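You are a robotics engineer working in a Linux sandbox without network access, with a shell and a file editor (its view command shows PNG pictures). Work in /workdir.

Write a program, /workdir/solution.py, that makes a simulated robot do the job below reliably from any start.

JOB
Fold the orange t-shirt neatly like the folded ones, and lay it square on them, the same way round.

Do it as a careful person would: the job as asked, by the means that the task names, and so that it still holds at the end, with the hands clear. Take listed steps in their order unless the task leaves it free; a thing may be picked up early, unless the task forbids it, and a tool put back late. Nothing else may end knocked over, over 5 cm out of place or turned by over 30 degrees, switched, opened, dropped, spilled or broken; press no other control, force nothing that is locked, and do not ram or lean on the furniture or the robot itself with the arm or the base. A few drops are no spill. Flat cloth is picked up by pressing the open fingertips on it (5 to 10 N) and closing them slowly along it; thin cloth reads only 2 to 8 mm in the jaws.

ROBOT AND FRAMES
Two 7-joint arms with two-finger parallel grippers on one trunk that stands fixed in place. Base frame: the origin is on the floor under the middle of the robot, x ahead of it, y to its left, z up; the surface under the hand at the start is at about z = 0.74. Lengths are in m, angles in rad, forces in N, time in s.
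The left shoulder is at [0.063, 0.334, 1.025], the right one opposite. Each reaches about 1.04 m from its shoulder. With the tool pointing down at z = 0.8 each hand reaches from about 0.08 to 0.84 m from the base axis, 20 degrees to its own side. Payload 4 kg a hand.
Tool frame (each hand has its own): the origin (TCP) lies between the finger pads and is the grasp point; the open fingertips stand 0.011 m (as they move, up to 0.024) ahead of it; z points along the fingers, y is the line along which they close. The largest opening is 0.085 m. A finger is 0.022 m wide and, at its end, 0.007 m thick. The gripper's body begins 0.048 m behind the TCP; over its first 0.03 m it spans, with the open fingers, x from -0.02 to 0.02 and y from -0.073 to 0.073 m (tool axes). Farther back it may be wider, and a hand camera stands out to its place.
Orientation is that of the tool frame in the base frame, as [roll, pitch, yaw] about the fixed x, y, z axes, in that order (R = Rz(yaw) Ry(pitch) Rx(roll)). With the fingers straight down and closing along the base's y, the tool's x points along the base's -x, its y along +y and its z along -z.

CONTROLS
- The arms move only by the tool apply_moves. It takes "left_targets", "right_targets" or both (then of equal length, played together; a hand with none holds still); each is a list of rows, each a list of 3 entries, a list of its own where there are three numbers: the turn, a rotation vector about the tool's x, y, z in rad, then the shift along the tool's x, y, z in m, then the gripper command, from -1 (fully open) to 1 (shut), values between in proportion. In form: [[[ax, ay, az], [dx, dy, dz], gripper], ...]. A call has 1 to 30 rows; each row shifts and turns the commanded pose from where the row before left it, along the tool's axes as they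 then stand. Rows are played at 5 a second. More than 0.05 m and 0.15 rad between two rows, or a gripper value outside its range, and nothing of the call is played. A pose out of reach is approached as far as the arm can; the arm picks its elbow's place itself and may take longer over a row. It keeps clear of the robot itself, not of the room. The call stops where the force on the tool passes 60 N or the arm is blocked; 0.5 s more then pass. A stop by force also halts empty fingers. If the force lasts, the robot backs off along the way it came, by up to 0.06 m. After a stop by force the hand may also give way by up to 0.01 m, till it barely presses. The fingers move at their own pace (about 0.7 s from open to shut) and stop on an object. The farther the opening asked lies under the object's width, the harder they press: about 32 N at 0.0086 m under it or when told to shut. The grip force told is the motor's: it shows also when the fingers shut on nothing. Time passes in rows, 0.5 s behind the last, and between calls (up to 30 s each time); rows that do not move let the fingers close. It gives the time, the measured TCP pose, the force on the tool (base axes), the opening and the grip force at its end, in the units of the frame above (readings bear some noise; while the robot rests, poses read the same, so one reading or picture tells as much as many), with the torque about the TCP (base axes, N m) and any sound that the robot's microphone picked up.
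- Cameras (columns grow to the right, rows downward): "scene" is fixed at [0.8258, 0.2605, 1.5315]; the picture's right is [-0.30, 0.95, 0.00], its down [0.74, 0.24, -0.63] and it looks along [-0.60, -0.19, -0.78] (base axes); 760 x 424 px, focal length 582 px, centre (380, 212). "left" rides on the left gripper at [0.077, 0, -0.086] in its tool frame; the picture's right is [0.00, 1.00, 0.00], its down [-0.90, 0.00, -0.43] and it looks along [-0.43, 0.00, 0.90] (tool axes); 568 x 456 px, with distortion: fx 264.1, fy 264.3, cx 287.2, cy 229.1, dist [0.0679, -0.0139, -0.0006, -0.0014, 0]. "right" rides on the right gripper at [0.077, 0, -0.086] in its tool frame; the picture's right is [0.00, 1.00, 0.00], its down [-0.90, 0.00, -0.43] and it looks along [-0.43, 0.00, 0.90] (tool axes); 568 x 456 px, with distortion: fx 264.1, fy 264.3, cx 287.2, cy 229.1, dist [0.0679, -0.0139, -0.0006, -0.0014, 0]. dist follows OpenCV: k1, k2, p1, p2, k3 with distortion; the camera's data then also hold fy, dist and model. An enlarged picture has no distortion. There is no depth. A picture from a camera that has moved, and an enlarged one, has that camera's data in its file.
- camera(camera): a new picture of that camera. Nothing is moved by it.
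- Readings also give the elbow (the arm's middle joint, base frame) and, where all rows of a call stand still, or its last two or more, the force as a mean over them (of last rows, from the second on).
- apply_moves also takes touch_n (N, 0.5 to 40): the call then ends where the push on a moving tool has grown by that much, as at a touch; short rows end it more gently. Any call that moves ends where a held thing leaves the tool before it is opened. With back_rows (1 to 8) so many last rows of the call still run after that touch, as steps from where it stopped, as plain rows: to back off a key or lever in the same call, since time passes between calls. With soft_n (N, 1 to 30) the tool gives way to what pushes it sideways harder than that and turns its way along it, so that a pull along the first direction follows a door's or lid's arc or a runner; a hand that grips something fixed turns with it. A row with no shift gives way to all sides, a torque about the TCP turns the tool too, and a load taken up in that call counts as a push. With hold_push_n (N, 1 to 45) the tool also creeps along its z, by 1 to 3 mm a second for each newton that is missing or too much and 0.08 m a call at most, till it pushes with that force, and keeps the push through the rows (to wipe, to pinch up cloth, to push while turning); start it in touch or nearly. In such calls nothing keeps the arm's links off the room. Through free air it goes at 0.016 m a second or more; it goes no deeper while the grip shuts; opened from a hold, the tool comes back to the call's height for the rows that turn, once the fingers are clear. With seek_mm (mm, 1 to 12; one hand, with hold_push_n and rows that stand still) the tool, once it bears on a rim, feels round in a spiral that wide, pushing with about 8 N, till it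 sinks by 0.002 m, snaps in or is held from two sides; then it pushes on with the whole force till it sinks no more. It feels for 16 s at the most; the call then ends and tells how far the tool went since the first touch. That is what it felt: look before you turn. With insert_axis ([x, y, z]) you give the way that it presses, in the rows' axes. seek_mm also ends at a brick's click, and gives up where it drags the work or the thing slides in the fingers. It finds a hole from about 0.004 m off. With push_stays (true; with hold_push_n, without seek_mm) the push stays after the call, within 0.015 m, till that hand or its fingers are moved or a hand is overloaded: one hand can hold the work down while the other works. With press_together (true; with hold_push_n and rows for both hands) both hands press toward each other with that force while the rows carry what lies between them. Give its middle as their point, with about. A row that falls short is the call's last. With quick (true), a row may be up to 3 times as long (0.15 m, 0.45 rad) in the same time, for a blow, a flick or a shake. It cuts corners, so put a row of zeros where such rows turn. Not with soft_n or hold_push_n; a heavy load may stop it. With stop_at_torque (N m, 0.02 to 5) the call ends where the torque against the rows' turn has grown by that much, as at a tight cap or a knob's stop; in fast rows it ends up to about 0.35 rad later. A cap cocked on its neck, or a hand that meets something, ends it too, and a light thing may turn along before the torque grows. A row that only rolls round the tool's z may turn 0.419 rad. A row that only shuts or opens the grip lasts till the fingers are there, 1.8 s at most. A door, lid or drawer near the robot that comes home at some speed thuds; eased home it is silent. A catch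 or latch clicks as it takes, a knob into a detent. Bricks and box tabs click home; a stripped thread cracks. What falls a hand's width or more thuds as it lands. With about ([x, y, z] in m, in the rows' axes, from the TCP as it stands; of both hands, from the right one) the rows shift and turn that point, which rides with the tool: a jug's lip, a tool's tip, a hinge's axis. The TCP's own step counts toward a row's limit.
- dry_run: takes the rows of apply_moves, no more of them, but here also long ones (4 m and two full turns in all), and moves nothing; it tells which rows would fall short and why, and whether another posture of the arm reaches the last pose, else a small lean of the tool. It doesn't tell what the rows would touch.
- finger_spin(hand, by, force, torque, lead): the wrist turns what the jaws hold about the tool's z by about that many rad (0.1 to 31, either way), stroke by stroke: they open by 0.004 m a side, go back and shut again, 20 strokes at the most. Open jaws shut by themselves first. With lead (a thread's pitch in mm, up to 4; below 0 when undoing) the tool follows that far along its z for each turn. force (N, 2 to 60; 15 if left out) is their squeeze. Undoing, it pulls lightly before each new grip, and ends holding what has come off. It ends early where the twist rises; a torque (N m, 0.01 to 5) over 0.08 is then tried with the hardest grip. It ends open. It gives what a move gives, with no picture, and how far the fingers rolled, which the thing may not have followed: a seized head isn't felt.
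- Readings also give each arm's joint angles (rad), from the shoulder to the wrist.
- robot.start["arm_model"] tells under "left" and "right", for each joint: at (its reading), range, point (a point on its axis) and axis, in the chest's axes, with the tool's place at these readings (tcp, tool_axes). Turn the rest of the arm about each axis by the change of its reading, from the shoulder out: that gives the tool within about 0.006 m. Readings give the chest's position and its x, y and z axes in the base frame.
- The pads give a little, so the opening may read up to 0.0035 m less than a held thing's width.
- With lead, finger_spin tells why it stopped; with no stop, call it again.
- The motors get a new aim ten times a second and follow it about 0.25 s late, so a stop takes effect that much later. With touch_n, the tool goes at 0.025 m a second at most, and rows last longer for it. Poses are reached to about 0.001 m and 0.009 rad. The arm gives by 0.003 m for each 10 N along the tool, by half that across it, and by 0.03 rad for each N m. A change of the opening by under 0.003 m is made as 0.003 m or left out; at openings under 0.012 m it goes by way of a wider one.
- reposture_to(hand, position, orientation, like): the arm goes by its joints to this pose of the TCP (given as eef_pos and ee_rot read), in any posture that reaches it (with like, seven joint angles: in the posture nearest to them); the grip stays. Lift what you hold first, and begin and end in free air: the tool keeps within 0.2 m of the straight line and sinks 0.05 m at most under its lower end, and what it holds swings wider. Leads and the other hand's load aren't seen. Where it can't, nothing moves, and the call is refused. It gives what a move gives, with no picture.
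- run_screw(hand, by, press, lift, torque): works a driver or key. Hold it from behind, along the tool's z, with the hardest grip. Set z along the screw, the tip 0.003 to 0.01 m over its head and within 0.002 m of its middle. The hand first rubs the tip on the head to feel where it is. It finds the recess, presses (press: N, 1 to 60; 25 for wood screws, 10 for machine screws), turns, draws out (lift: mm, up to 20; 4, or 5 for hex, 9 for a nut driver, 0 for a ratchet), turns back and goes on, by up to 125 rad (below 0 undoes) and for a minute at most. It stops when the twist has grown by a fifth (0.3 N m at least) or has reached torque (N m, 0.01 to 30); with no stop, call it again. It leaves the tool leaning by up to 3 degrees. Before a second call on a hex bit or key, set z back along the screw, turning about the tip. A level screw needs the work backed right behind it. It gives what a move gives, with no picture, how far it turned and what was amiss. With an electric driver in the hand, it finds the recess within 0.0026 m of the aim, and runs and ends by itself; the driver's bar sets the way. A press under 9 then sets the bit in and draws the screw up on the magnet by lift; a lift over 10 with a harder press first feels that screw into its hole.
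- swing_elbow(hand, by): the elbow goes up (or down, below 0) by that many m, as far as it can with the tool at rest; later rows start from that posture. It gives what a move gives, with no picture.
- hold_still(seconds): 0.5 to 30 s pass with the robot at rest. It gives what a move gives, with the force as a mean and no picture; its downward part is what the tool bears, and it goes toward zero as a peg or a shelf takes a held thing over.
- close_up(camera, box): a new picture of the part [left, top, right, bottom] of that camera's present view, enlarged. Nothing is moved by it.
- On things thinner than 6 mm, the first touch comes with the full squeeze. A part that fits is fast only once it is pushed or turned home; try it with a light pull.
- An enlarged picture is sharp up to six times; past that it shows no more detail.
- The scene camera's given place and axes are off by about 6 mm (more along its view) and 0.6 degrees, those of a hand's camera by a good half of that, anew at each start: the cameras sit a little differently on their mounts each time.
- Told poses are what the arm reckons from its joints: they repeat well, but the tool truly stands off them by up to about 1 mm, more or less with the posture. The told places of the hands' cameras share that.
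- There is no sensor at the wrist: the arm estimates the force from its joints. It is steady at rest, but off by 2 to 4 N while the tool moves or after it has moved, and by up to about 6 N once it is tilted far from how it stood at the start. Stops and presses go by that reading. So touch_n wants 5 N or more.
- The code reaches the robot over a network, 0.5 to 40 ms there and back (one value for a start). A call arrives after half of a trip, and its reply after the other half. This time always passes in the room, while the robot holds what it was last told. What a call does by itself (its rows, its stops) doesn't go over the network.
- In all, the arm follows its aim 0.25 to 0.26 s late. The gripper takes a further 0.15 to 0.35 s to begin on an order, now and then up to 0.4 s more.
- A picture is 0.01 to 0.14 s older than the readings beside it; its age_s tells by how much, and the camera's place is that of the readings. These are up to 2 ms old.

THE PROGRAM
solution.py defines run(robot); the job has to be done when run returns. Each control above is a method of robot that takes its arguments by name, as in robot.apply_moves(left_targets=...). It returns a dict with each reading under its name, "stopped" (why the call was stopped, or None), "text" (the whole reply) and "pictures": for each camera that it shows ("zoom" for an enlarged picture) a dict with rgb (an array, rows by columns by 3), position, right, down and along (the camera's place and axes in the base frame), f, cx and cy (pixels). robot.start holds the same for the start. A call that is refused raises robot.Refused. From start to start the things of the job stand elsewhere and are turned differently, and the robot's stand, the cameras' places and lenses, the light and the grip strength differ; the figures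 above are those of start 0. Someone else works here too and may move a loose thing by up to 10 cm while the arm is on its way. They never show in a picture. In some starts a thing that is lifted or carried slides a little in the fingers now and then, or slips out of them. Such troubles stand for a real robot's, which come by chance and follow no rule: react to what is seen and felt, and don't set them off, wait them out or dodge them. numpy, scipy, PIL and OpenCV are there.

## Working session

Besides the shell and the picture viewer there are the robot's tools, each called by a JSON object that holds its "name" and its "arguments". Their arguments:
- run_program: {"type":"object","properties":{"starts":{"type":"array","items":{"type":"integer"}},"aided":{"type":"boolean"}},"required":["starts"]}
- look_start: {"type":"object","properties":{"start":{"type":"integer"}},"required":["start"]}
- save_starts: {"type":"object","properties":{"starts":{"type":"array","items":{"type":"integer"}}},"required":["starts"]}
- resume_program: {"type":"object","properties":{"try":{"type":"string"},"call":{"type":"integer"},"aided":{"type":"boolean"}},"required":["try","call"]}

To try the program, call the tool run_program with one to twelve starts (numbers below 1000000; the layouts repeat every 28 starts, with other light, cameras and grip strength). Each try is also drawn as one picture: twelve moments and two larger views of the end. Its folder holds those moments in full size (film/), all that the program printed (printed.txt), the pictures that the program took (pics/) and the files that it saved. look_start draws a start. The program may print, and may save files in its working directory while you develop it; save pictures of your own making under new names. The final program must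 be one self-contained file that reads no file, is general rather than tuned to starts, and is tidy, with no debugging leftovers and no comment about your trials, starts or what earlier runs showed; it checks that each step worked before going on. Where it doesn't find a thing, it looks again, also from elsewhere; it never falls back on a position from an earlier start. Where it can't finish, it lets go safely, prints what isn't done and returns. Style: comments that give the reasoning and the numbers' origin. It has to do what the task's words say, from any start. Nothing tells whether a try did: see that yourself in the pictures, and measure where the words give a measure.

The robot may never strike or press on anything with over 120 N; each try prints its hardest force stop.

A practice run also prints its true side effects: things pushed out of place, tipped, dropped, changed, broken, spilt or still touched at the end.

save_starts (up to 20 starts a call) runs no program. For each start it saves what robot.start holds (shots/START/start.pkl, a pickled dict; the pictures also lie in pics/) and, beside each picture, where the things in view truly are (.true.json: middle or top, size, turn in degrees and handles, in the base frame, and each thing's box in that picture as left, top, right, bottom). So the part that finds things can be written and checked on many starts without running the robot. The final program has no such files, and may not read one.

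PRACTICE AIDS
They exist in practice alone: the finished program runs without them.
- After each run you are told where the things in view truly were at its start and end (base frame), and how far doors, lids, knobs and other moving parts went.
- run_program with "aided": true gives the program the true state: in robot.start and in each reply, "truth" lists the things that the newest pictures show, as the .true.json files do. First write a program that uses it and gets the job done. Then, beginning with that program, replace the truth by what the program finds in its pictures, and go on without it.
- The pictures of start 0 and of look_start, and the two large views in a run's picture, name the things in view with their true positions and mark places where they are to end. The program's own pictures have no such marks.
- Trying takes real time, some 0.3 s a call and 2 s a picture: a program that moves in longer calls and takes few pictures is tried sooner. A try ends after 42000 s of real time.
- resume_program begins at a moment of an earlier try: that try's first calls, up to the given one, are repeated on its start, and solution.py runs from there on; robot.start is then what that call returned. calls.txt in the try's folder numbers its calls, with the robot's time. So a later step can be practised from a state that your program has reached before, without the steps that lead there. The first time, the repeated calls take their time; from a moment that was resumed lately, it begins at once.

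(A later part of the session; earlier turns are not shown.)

View /workdir/v/p.jpg

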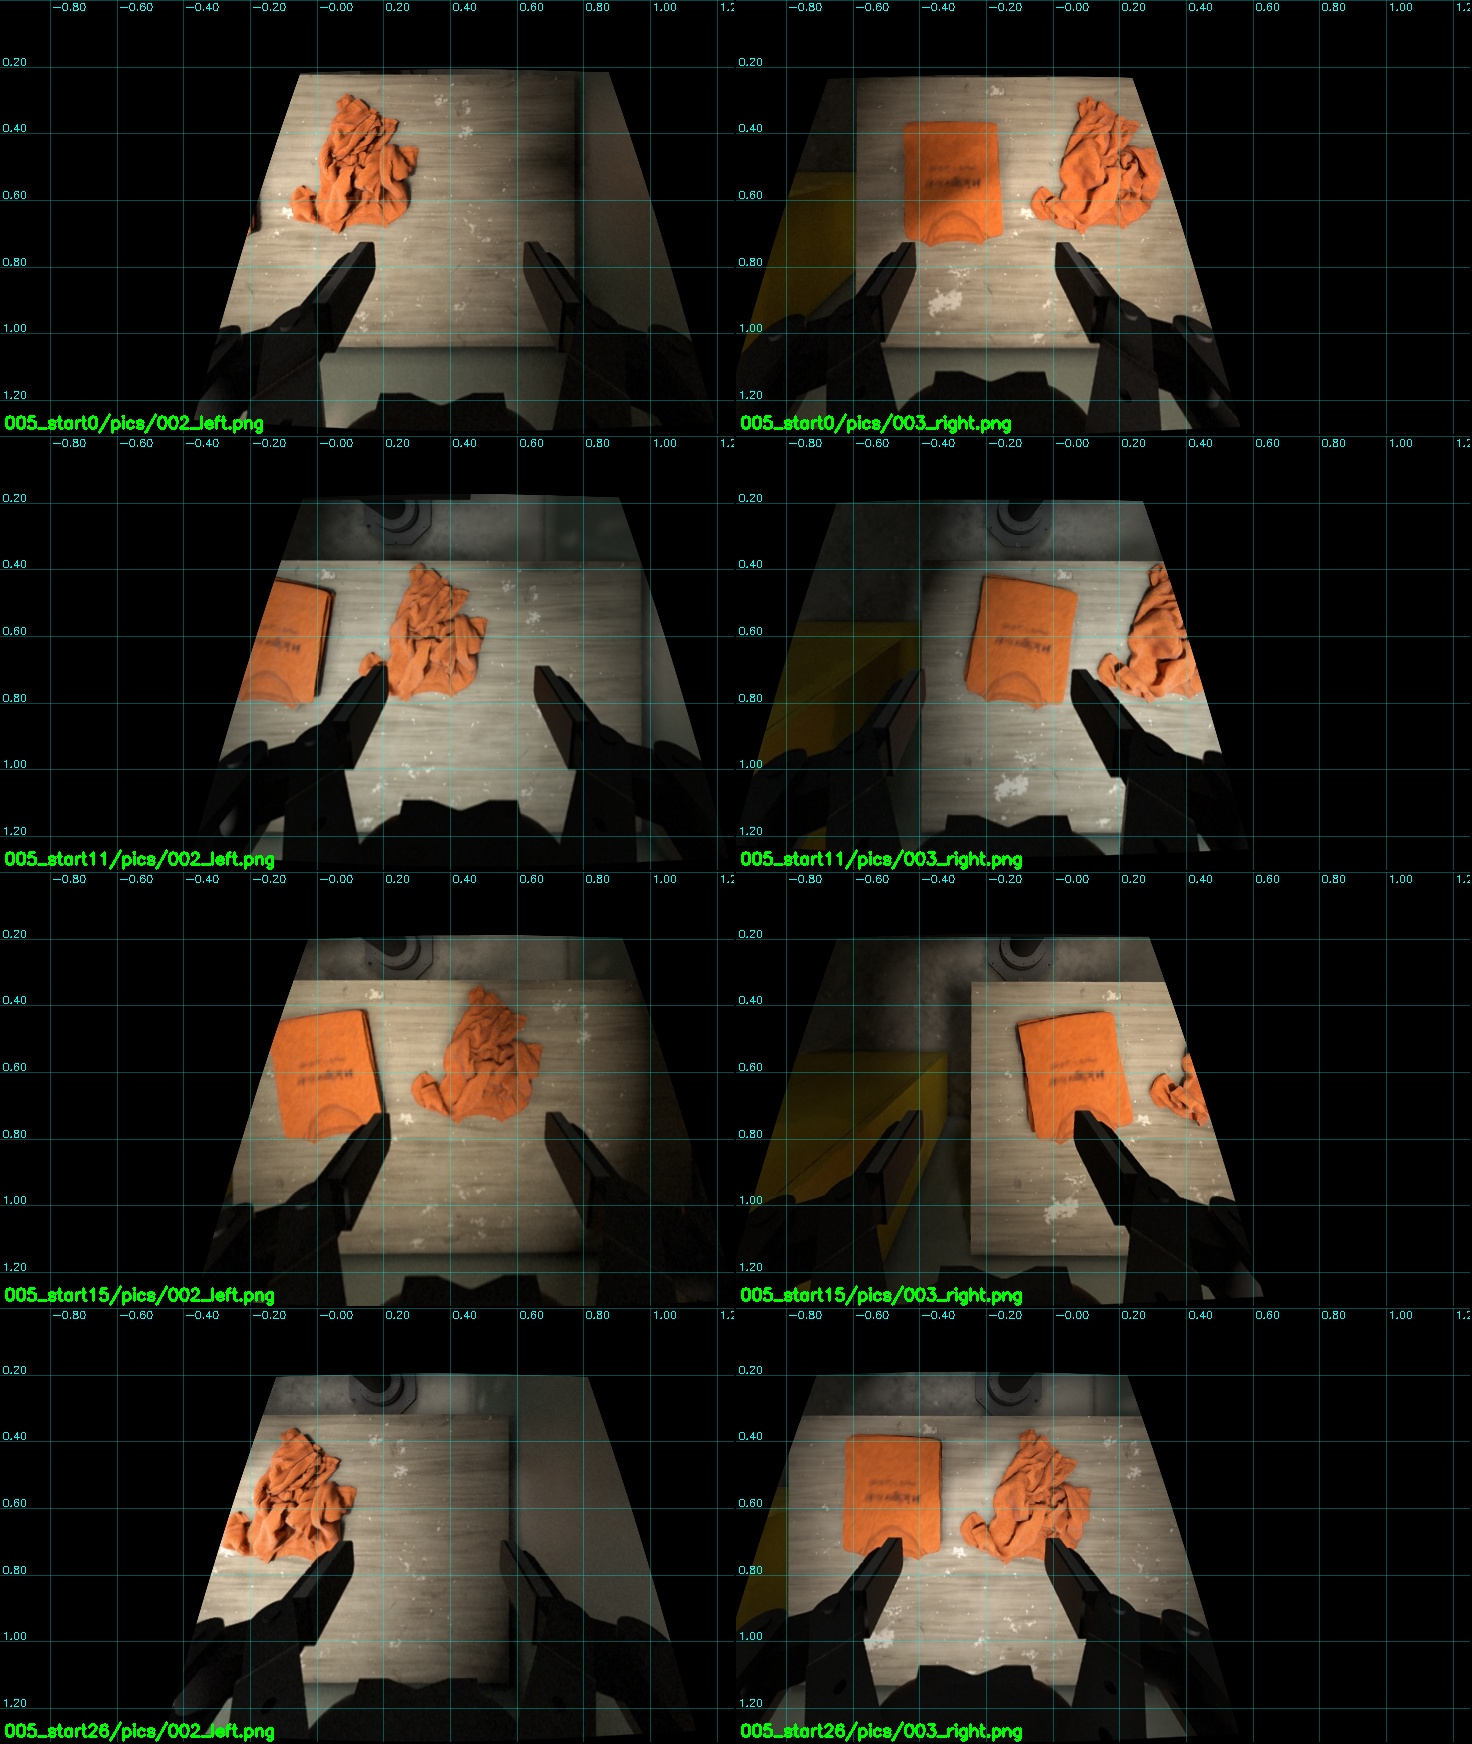

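```bash
cd /workdir; ls; ls dev runs; cat dev/base.py
```

```text
dev
pics
runs
shots
solution.py
start0
v
dev:
base.py
e1.py
e2.py
e3.py
e4.py
e5.py
e6.py
lg.sh
mock.py
show.sh
top.py
vw.py

runs:
002_start1
004_start0
005_start0
005_start11
005_start15
005_start26
006_start0
007_start0
009_start0
009_start112
009_start140
009_start28
009_start56
009_start84
010_start0
010_start1
010_start14
010_start15
010_start2
010_start26
010_start3
010_start4
010_start5
010_start6
010_start7
010_start9
011_start1
012_start1
013_start1
014_start3
015_start3
import time, pickle, json
import numpy as np
import cv2
from scipy.spatial.transform import Rotation as Rot, Slerp

HANDS = ("left", "right")
OPEN, SHUT = -1.0, 1.0
DOWN = np.diag([-1.0, 1.0, -1.0])

def rz(a): return Rot.from_rotvec([0, 0, a]).as_matrix()
def ry(a): return Rot.from_rotvec([0, a, 0]).as_matrix()
def rx(a): return Rot.from_rotvec([a, 0, 0]).as_matrix()
def grip_for(width): return float(np.clip(1 - 2 * width / 0.085, -1, 1))
D = np.radians

class Arms:
    def __init__(self, robot):
        self.robot = robot
        self.last = robot.start
        self.grip = {h: (OPEN if robot.start[h + "_gripper_width"] > 0.02 else SHUT) for h in HANDS}
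        self.t0 = time.time()
        self.n = 0
        self.aim = {}
    def pos(self, h): return np.array(self.last[h + "_eef_pos"], float)
    def rot(self, h): return Rot.from_euler("xyz", self.last[h + "_ee_rot"]).as_matrix()
    def width(self, h): return self.last[h + "_gripper_width"]
    def force(self, h): return np.array(self.last[h + "_ft_force"], float)
    def cmd(self, h):
        p, R = self.pos(h), self.rot(h)
        a = self.aim.get(h)
        if a is not None and np.linalg.norm(a[0] - p) < 0.009 and Rot.from_matrix(a[1].T @ R).magnitude() < 0.06: return a
        return p, R
    def rows(self, h, poses):
        p, R = self.cmd(h)
        out = []
        for q, S, g in poses:
            out.append([Rot.from_matrix(R.T @ S).as_rotvec().tolist(), (R.T @ (q - p)).tolist(), float(g)])
            p, R = q, S
        return out
    def play(self, tracks, **kw):
        n = len(next(iter(tracks.values())))
        for i in range(0, n, 30):
            args = {h + "_targets": self.rows(h, t[i:i + 30]) for h, t in tracks.items()}
            self.last = self.robot.apply_moves(**args, **kw)
            for h, t in tracks.items():
                self.grip[h] = t[i:i + 30][-1][2]
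                self.aim[h] = None if self.last['stopped'] or 'hold_push_n' in kw else t[i:i + 30][-1][:2]
            self.log('move')
            if self.last["stopped"]: break
        return self.last
    def log(self, what):
        r = self.last
        self.n += 1
        with open('log.txt', 'a') as f:
            extra = [l for l in r["text"].split("\n") if not l.startswith(("time:", "left_", "right_", "chest")) and "joints allow" not in l]
            print(f"[{time.strftime('%H:%M:%S')} {time.time()-self.t0:5.0f}s] t={r['time']} {what} stop={(r['stopped'] or '')[:90]}", *[f"{h[0]} {np.round(r[h+'_eef_pos'],3).tolist()} w={r[h+'_gripper_width']} F={r[h+'_ft_force']}" for h in HANDS], extra, file=f)
            print('       J', *[np.round(r[h+'_joint angles'],2).tolist() for h in HANDS], file=f)
            for t in r.get('truth', []) or []:
                if isinstance(t, dict) and t['name'] == 'orange t-shirt': print('       T', {k: v for k, v in t.items() if k in ('own_corners','neck','lies_open')}, file=f)
    def path(self, ways, step=0.045, turn=0.135):
        """ways: list of dict hand -> (p, R, g); optional key 'step', 'n'."""
        hands = [h for h in HANDS if any(h in w for w in ways)]
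        cur = {h: (*self.cmd(h), self.grip[h]) for h in hands}
        tr = {h: [] for h in hands}
        for w in ways:
            nxt = {}
            n = w.get('n', 1)
            for h in hands:
                p, R, g = (list(w.get(h, ())) + [None] * 3)[:3]
                nxt[h] = (cur[h][0] if p is None else np.array(p, float), cur[h][1] if R is None else R, cur[h][2] if g is None else g)
                n = max(n, int(np.ceil(np.linalg.norm(nxt[h][0] - cur[h][0]) / w.get('step', step))),
                        int(np.ceil(Rot.from_matrix(cur[h][1].T @ nxt[h][1]).magnitude() / turn)))
            for h in hands:
                v = Rot.from_matrix(cur[h][1].T @ nxt[h][1]).as_rotvec()
                for k in range(1, n + 1):
                    s = k / n
                    tr[h].append((cur[h][0] + s * (nxt[h][0] - cur[h][0]), cur[h][1] @ Rot.from_rotvec(s * v).as_matrix(), cur[h][2] + s * (nxt[h][2] - cur[h][2])))
            cur = nxt
        return tr
    def go(self, *ways, step=0.045, turn=0.135, **kw):
        return self.play(self.path(ways, step, turn), **kw)

def dump(name, obj):
    pickle.dump(obj, open(name + '.pkl', 'wb'))

def project(pic, P):
    P = np.asarray(P, float) - np.asarray(pic["position"])
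    z = P @ np.asarray(pic["along"])
    zz = np.maximum(z, 1e-3)
    x, y = P @ np.asarray(pic["right"]) / zz, P @ np.asarray(pic["down"]) / zz
    r2 = x * x + y * y
    ok = (z > 0.02) & (r2 < 2.6)
    if pic.get("dist") is not None:
        k1, k2, p1, p2, k3 = pic["dist"]
        r2 = np.minimum(r2, 2.6)
        k = 1 + r2 * (k1 + r2 * (k2 + r2 * k3))
        x, y = x * k + 2 * p1 * x * y + p2 * (r2 + 2 * x * x), y * k + p1 * (r2 + 2 * y * y) + 2 * p2 * x * y
    u, v = pic["f"] * x + pic["cx"], pic.get("fy", pic["f"]) * y + pic["cy"]
    return np.where(ok, u, -1e4), np.where(ok, v, -1e4)

def ortho(pic, box, z=0.742, res=0.002, img=None):
    xs = np.arange(box[0], box[1], res); ys = np.arange(box[2], box[3], res)
    X, Y = np.meshgrid(xs, ys, indexing="ij")
    u, v = project(pic, np.stack([X, Y, np.full_like(X, z)], -1))
    return cv2.remap(pic["rgb"] if img is None else img, (u - 0.5).astype(np.float32), (v - 0.5).astype(np.float32), cv2.INTER_LINEAR)

def tool(yaw, lean=0.0, toward=0.0):
    """degrees. yaw: azimuth of the camera side; lean of the fingers from straight down toward an azimuth."""
    b = D(toward)
    return Rot.from_rotvec(D(lean) * np.array([np.sin(b), -np.cos(b), 0])).as_matrix() @ rz(D(yaw)) @ np.diag([1.0, -1, -1])

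def turn_matrix(axis, a):
    x, y, z = axis
    K = np.array([[0, -z, y], [z, 0, -x], [-y, x, 0]])
    return np.eye(3) + np.sin(a) * K + (1 - np.cos(a)) * K @ K

class Kin:
    def __init__(self, start, h):
        m = start["arm_model"][h]
        self.h = h
        self.at = np.array(m["at"]); self.axis = np.array(m["axis"]); self.axis /= np.linalg.norm(self.axis, axis=1)[:, None]
        c = np.array(start["chest position"])
        self.point = np.array(m["point"]) + c; self.tcp = np.array(m["tcp"]) + c
        self.R = Rot.from_matrix(np.array(m["tool_axes"]).T).as_matrix()
        self.lim = np.array(m["range"])
        self.shoulder = self.point[1]
    def fk(self, q):
        R, t = np.eye(3), np.zeros(3)
        ax, pt = [], []
        for a, p, d in zip(self.axis, self.point, np.asarray(q) - self.at):
            ax.append(R @ a); pt.append(R @ p + t)
            M = turn_matrix(a, d)
            t = t + R @ (p - M @ p); R = R @ M
        return R @ self.tcp + t, R @ self.R, np.array(ax), np.array(pt)
    def ik(self, p, R, q0=None, margin=0.05, iters=80):
        if q0 is None:
            az = np.arctan2(*(np.asarray(p) - self.shoulder)[1::-1])
            s = -1 if self.h == "left" else 1
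            q0 = np.array([s * az, 0.6, 0, 1.3, 0, 1.0, 0])
            S = self.fk(q0)[1]
            q0[6] = -s * np.arctan2(R[:, 0] @ S[:, 1], R[:, 0] @ S[:, 0])
        q = np.array(q0, float)
        for _ in range(iters):
            c, S, ax, pt = self.fk(q)
            e = np.r_[p - c, 0.3 * Rot.from_matrix(R @ S.T).as_rotvec()]
            if np.linalg.norm(e) < 3e-4: break
            J = np.r_[np.cross(ax, c - pt).T, 0.3 * ax.T]
            free = np.ones(7)
            for _ in range(2):
                Jf = J * free
                dq = Jf.T @ np.linalg.solve(Jf @ Jf.T + 4e-4 * np.eye(6), e)
                free = free * ~(((q >= self.lim[:, 1] - margin) & (dq > 0)) | ((q <= self.lim[:, 0] + margin) & (dq < 0)))
            q = np.clip(q + dq * min(1, 0.3 / (np.abs(dq).max() + 1e-9)), self.lim[:, 0] + margin, self.lim[:, 1] - margin)
        return q, float(np.linalg.norm(e))

def repost(A, h, p, R):
    q, e = Kin(A.robot.start if 'arm_model' in A.robot.start else MODEL, h).ik(np.array(p, float), R)
    A.last = A.robot.reposture_to(hand=h, position=list(map(float, p)), orientation=Rot.from_matrix(R).as_euler("xyz").tolist(), like=q.tolist())
    A.aim[h] = None
    A.log('repost %s %s %.4f' % (h, np.round(q, 2), e))

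MODEL = {'arm_model': {'left': {'at': [0.62867, 0.48381, 1.21789, 1.59261, -0.46007, 1.39015, -2.50402], 'range': [[-3.05433, 3.05433], [-2.19911, 2.19911], [-3.05433, 3.05433], [0.03491, 2.53073], [-3.05433, 3.05433], [-2.04204, 2.04204], [-3.05433, 3.05433]], 'point': [[0.06, 0.33, -0.1284], [0.0632, 0.3343, 0.0], [0.1461, 0.282, 0.1862], [0.2282, 0.2195, 0.3697], [0.396, 0.3365, 0.3294], [0.4799, 0.3983, 0.3103], [0.48, 0.3981, 0.1429]], 'axis': [[0.0, 0.0, -1.0], [0.5881, 0.8088, 0.0], [0.3762, -0.2735, 0.8852], [-0.4686, 0.768, 0.4365], [0.7909, 0.5849, -0.18], [-0.5946, 0.804, -0.0003], [-0.0001, -0.0005, -1.0]], 'slides': [False, False, False, False, False, False, False], 'tcp': [0.48, 0.3981, 0.0008], 'tool_axes': [[-1.0, 0.0008, 0.0001], [0.0008, 1.0, -0.0005], [-0.0001, -0.0005, -1.0]]}, 'right': {'at': [0.12322, 0.58957, -0.56252, 1.23552, 0.30596, 1.39888, 2.48168], 'range': [[-3.05433, 3.05433], [-2.19911, 2.19911], [-3.05433, 3.05433], [0.03491, 2.53073], [-3.05433, 3.05433], [-2.04204, 2.04204], [-3.05433, 3.05433]], 'point': [[0.06, -0.33, -0.1284], [0.0607, -0.3353, 0.0], [0.1775, -0.3273, 0.1749], [0.2901, -0.3079, 0.3516], [0.449, -0.1771, 0.318], [0.5313, -0.1129, 0.2999], [0.5313, -0.1128, 0.1324]], 'axis': [[0.0, 0.0, 1.0], [-0.1228, 0.9924, 0.0], [-0.5518, -0.0683, -0.8312], [-0.5439, 0.785, 0.2965], [-0.7786, -0.6039, 0.1706], [-0.6129, 0.7902, -0.0002], [-0.0004, -0.0001, 1.0]], 'slides': [False, False, False, False, False, False, False], 'tcp': [0.5314, -0.1128, -0.0096], 'tool_axes': [[-1.0, 0.0002, -0.0004], [0.0002, 1.0, 0.0001], [0.0004, 0.0001, -1.0]]}}, 'chest position': [-0.0, 0.0001, 1.0247]}

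IDS = {0: [0.8258, 0.2605, 1.5315], 1: [0.6479, 0.6174, 1.2846], 2: [0.9334, -0.0858, 1.3889], 3: [0.8486, -0.0703, 1.4157], 4: [0.8846, 0.1993, 1.3932], 5: [0.8543, 0.3874, 1.3026], 6: [0.9449, -0.1682, 1.3278], 7: [0.9678, -0.1361, 1.3455], 8: [0.8452, 0.3076, 1.4359], 9: [0.1201, -0.3737, 1.4048], 10: [0.7722, -0.2762, 1.435], 11: [0.6558, -0.3373, 1.3404], 12: [0.8667, -0.2659, 1.3509], 13: [0.7577, 0.3821, 1.4451], 14: [0.8978, -0.1532, 1.3711], 15: [0.8518, 0.0021, 1.5064], 16: [0.7939, 0.2441, 1.4439], 17: [0.8714, 0.2983, 1.3339], 18: [0.7764, -0.2526, 1.5277], 19: [0.1356, 0.799, 1.4776], 20: [0.0984, 0.2656, 1.5024], 21: [0.846, 0.1335, 1.3803], 22: [0.8311, 0.3033, 1.3656], 23: [0.8742, 0.1007, 1.3895], 24: [0.7723, 0.1186, 1.5125], 25: [0.9667, -0.1523, 1.3084], 26: [0.8919, 0.1399, 1.4427], 27: [0.9261, 0.2455, 1.4113]}
def variant(robot):
    p = robot.start['pictures']['scene']['position']
    return min(IDS, key=lambda k: np.linalg.norm(p - IDS[k]))

TABLE = 0.74
def tip_to_tcp(xy, z, R):
    """TCP place that puts the lowest corner of the shut fingertips at (xy, z)."""
    side = np.clip(R[2, 0] / 0.25, -1, 1)
    tip = 0.024 * R[:, 2] - 0.011 * side * R[:, 0]
    low = 0.024 * R[2, 2] - 0.011 * abs(R[2, 0])
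    return np.array([xy[0] - tip[0], xy[1] - tip[1], z - low])
def shots(robot, *cams):
    return [robot.camera(camera=c)['pictures'][c] for c in cams or ('left','right','scene')]

SHOULDER = {'left': np.array([0.063, 0.334, 1.025]), 'right': np.array([0.063, -0.334, 1.025])}
def unit(v): return np.asarray(v, float) / np.linalg.norm(v)
def strain(h, p, R):
    """<= 0 where the arm reaches the pose with room to spare."""
    d = np.asarray(p) - 0.311 * R[:, 2] - SHOULDER[h]
    r = np.linalg.norm(d)
    e = d / r
    a = np.arccos(np.clip((0.421 ** 2 + r * r - 0.314 ** 2) / (2 * 0.421 * r), -1, 1))
    up = unit(np.array([0, 0, 1.0]) - e[2] * e + 1e-9)
    fore = unit(d - 0.421 * (np.cos(a) * e + np.sin(a) * up))
    bend = np.arccos(np.clip(fore @ R[:, 2], -1, 1))
    return max(r - 0.705, 0.28 - r, (bend - 1.85) * 0.2)
def bearing(h, p): return float(np.degrees(np.arctan2(p[1] - SHOULDER[h][1], p[0] - SHOULDER[h][0])))
def in_air(h, p, yaw=0, lean=0, toward=None):
    b = float(np.clip(bearing(h, p), -60, 60)) if toward is None else toward
    options = sorted(range(-30, 96, 3), key=lambda l: abs(l - lean))
    return np.array(p, float), min((tool(yaw, l, b) for l in options), key=lambda R: max(strain(h, p, R), 0))
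def on_table(h, xy, yaw, z=TABLE, lean=0):
    options = sorted(range(-60, 63, 3), key=lambda l: abs(l - lean))
    cost = lambda R: max(strain(h, tip_to_tcp(xy, z, R), R), strain(h, tip_to_tcp(xy, z + 0.06, R), R), 0)
    return xy, min((tool(yaw, l, yaw) for l in options), key=cost)
def pinch(A, spots, opening=0.04, depth=0.002, k=4, lift=0.04, z=TABLE, hover=0.09):
    g = grip_for(opening)
    at = lambda dz, gg=None, side=0, **kw: dict({h: (tip_to_tcp(xy, z + dz, R) + side * unit(R[:, 0] * [1, 1, 0]), R, gg) for h, (xy, R) in spots.items()}, **kw)
    A.go(at(hover, g))
    down = [at(0.012), at(-depth)]
    close = [at(-depth, grip_for(opening - (opening - 0.004) * i / (k + 1)), side=0.0006 * (-1) ** i) for i in range(1, k + 1)]
    close += [at(-depth, None, side=0.0012)] * (k == 0)
    close += [dict({h: (None, None, SHUT) for h in spots})]
    A.go(*down, *close, at(lift, step=0.025))
    return {h: A.width(h) for h in spots}
def truth(A, name='orange t-shirt'):
    return [t for t in A.last['truth'] if t['name'] == name]
LAY = {0: {'c': [0.511, 0.134], 'n': [0.665, 0.137], 'p': [0.544, -0.301], 'yaw': -88.0}, 1: {'c': [0.484, 0.097], 'n': [0.636, 0.069], 'p': [0.534, -0.328], 'yaw': -98.0}, 2: {'c': [0.569, 0.114], 'n': [0.723, 0.124], 'p': [0.58, -0.353], 'yaw': -73.0}, 3: {'c': [0.537, 0.101], 'n': [0.69, 0.081], 'p': [0.581, -0.318], 'yaw': -87.0}, 4: {'c': [0.478, 0.056], 'n': [0.632, 0.05], 'p': [0.488, -0.363], 'yaw': -76.0}, 5: {'c': [0.523, 0.101], 'n': [0.677, 0.096], 'p': [0.515, -0.341], 'yaw': -88.0}, 6: {'c': [0.519, 0.134], 'n': [0.672, 0.121], 'p': [0.578, -0.305], 'yaw': -73.0}, 7: {'c': [0.573, 0.064], 'n': [0.727, 0.057], 'p': [0.539, -0.369], 'yaw': -87.0}, 8: {'c': [0.559, 0.165], 'n': [0.713, 0.175], 'p': [0.524, -0.279], 'yaw': -92.0}, 9: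 {'c': [0.509, 0.091], 'n': [0.662, 0.07], 'p': [0.489, -0.334], 'yaw': -78.0}, 10: {'c': [0.55, 0.036], 'n': [0.704, 0.03], 'p': [0.571, -0.409], 'yaw': -99.0}, 11: {'c': [0.61, 0.335], 'n': [0.764, 0.332], 'p': [0.615, -0.103], 'yaw': -99.0}, 12: {'c': [0.484, 0.038], 'n': [0.637, 0.02], 'p': [0.505, -0.408], 'yaw': -102.0}, 13: {'c': [0.569, 0.112], 'n': [0.724, 0.111], 'p': [0.618, -0.347], 'yaw': -98.0}, 14: {'c': [0.508, -0.006], 'n': [0.662, -0.013], 'p': [0.53, -0.454], 'yaw': -69.0}, 15: {'c': [0.57, 0.497], 'n': [0.724, 0.483], 'p': [0.604, 0.052], 'yaw': -80.0}, 16: {'c': [0.521, -0.011], 'n': [0.675, -0.006], 'p': [0.531, -0.421], 'yaw': -84.0}, 17: {'c': [0.497, 0.082], 'n': [0.651, 0.074], 'p': [0.469, -0.346], 'yaw': -80.0}, 18: {'c': [0.544, 0.0], 'n': [0.696, -0.024], 'p': [0.564, -0.453], 'yaw': -83.0}, 19: {'c': [0.466, 0.391], 'n': [0.621, 0.399], 'p': [0.524, -0.039], 'yaw': -91.0}, 20: {'c': [0.472, -0.022], 'n': [0.626, -0.034], 'p': [0.497, -0.461], 'yaw': -91.0}, 21: {'c': [0.49, -0.027], 'n': [0.644, -0.033], 'p': [0.507, -0.449], 'yaw': -103.0}, 22: {'c': [0.476, 0.006], 'n': [0.63, 0.016], 'p': [0.5, -0.43], 'yaw': -85.0}, 23: {'c': [0.508, 0.094], 'n': [0.663, 0.093], 'p': [0.5, -0.356], 'yaw': -98.0}, 24: {'c': [0.496, 0.158], 'n': [0.649, 0.137], 'p': [0.501, -0.309], 'yaw': -92.0}, 25: {'c': [0.568, 0.157], 'n': [0.722, 0.16], 'p': [0.56, -0.287], 'yaw': -92.0}, 26: {'c': [0.592, -0.063], 'n': [0.745, -0.08], 'p': [0.567, -0.469], 'yaw': -91.0}, 27: {'c': [0.514, 0.156], 'n': [0.668, 0.153], 'p': [0.505, -0.284], 'yaw': -81.0}}
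def pinch2(A, spots, **kw):
    w = pinch(A, spots, **kw)
    bad = {h: spots[h] for h in spots if w[h] < 0.0005}
    if bad:
        print('retry', w)
        w.update(pinch(A, bad, **dict(kw, opening=0.055, k=6, depth=0.003, hover=0.04)))
    return w

def pinch3(A, spots, opening=0.04, layers=2, lift=0.03, z=TABLE, hover=0.05, split=False, n=6):
    g = grip_for(opening); depth = 0.004 - 0.001 * layers
    at = lambda dz, gg=None, side=0, **kw: dict({h: (tip_to_tcp(xy, z + dz, R) + side * unit(R[:, 0] * [1, 1, 0]), R, gg) for h, (xy, R) in spots.items()}, **kw)
    A.go(at(hover + 0.05, g), at(hover, g))
    down = [at(0.01 - depth), at(-depth)]
    if split: A.go(*down); down = []
    close = [at(-depth, grip_for(opening * max(0, 1 - (i + 1) / 3)), side=0.0005 * (-1) ** i) for i in range(n)]
    A.go(*down, *close, at(lift, step=0.025))
    return {h: A.width(h) for h in spots}
def look2(A, yc):
    A.go(dict(left=([0.30, yc + 0.10, 1.32], tool(0, 26, 0), OPEN), right=(*in_air('right', [0.33, min(yc - 0.35, 0.1), 1.30], 0, 24, 0), OPEN)))
    shots(A.robot)
    A.last = A.robot.hold_still(seconds=0.5); A.log('still')
def let_go(A, out, opening=0.035, far=0.025):
    p = {h: A.cmd(h)[0] for h in HANDS}; out = np.r_[out, 0]
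    at = lambda d, z, g=None: {h: (p[h] + d * out + [0, 0, z], None, g) for h in HANDS}
    A.go(at(0, 0.001, grip_for(opening)), at(0.001, 0.002), at(0.002, 0.003), at(0.6 * far, 0.005), at(far, 0.015), at(far, 0.06))
def redness(rgb):
    c = cv2.GaussianBlur(rgb.astype(np.float32), (0, 0), 1.0) + 4
    return np.log(c[..., 0] / c[..., 1])
def quick_mask(pic, box, z=0.745, res=0.002, seed=None):
    r = ortho(pic, box, z, res, img=redness(pic['rgb']))
    m = (r > 0.42).astype(np.uint8)
    m = cv2.morphologyEx(m, cv2.MORPH_CLOSE, np.ones((5, 5), np.uint8))
    n, lab = cv2.connectedComponents(m)
    return lab == lab[int((seed[0] - box[0]) / res), int((seed[1] - box[2]) / res)]
```

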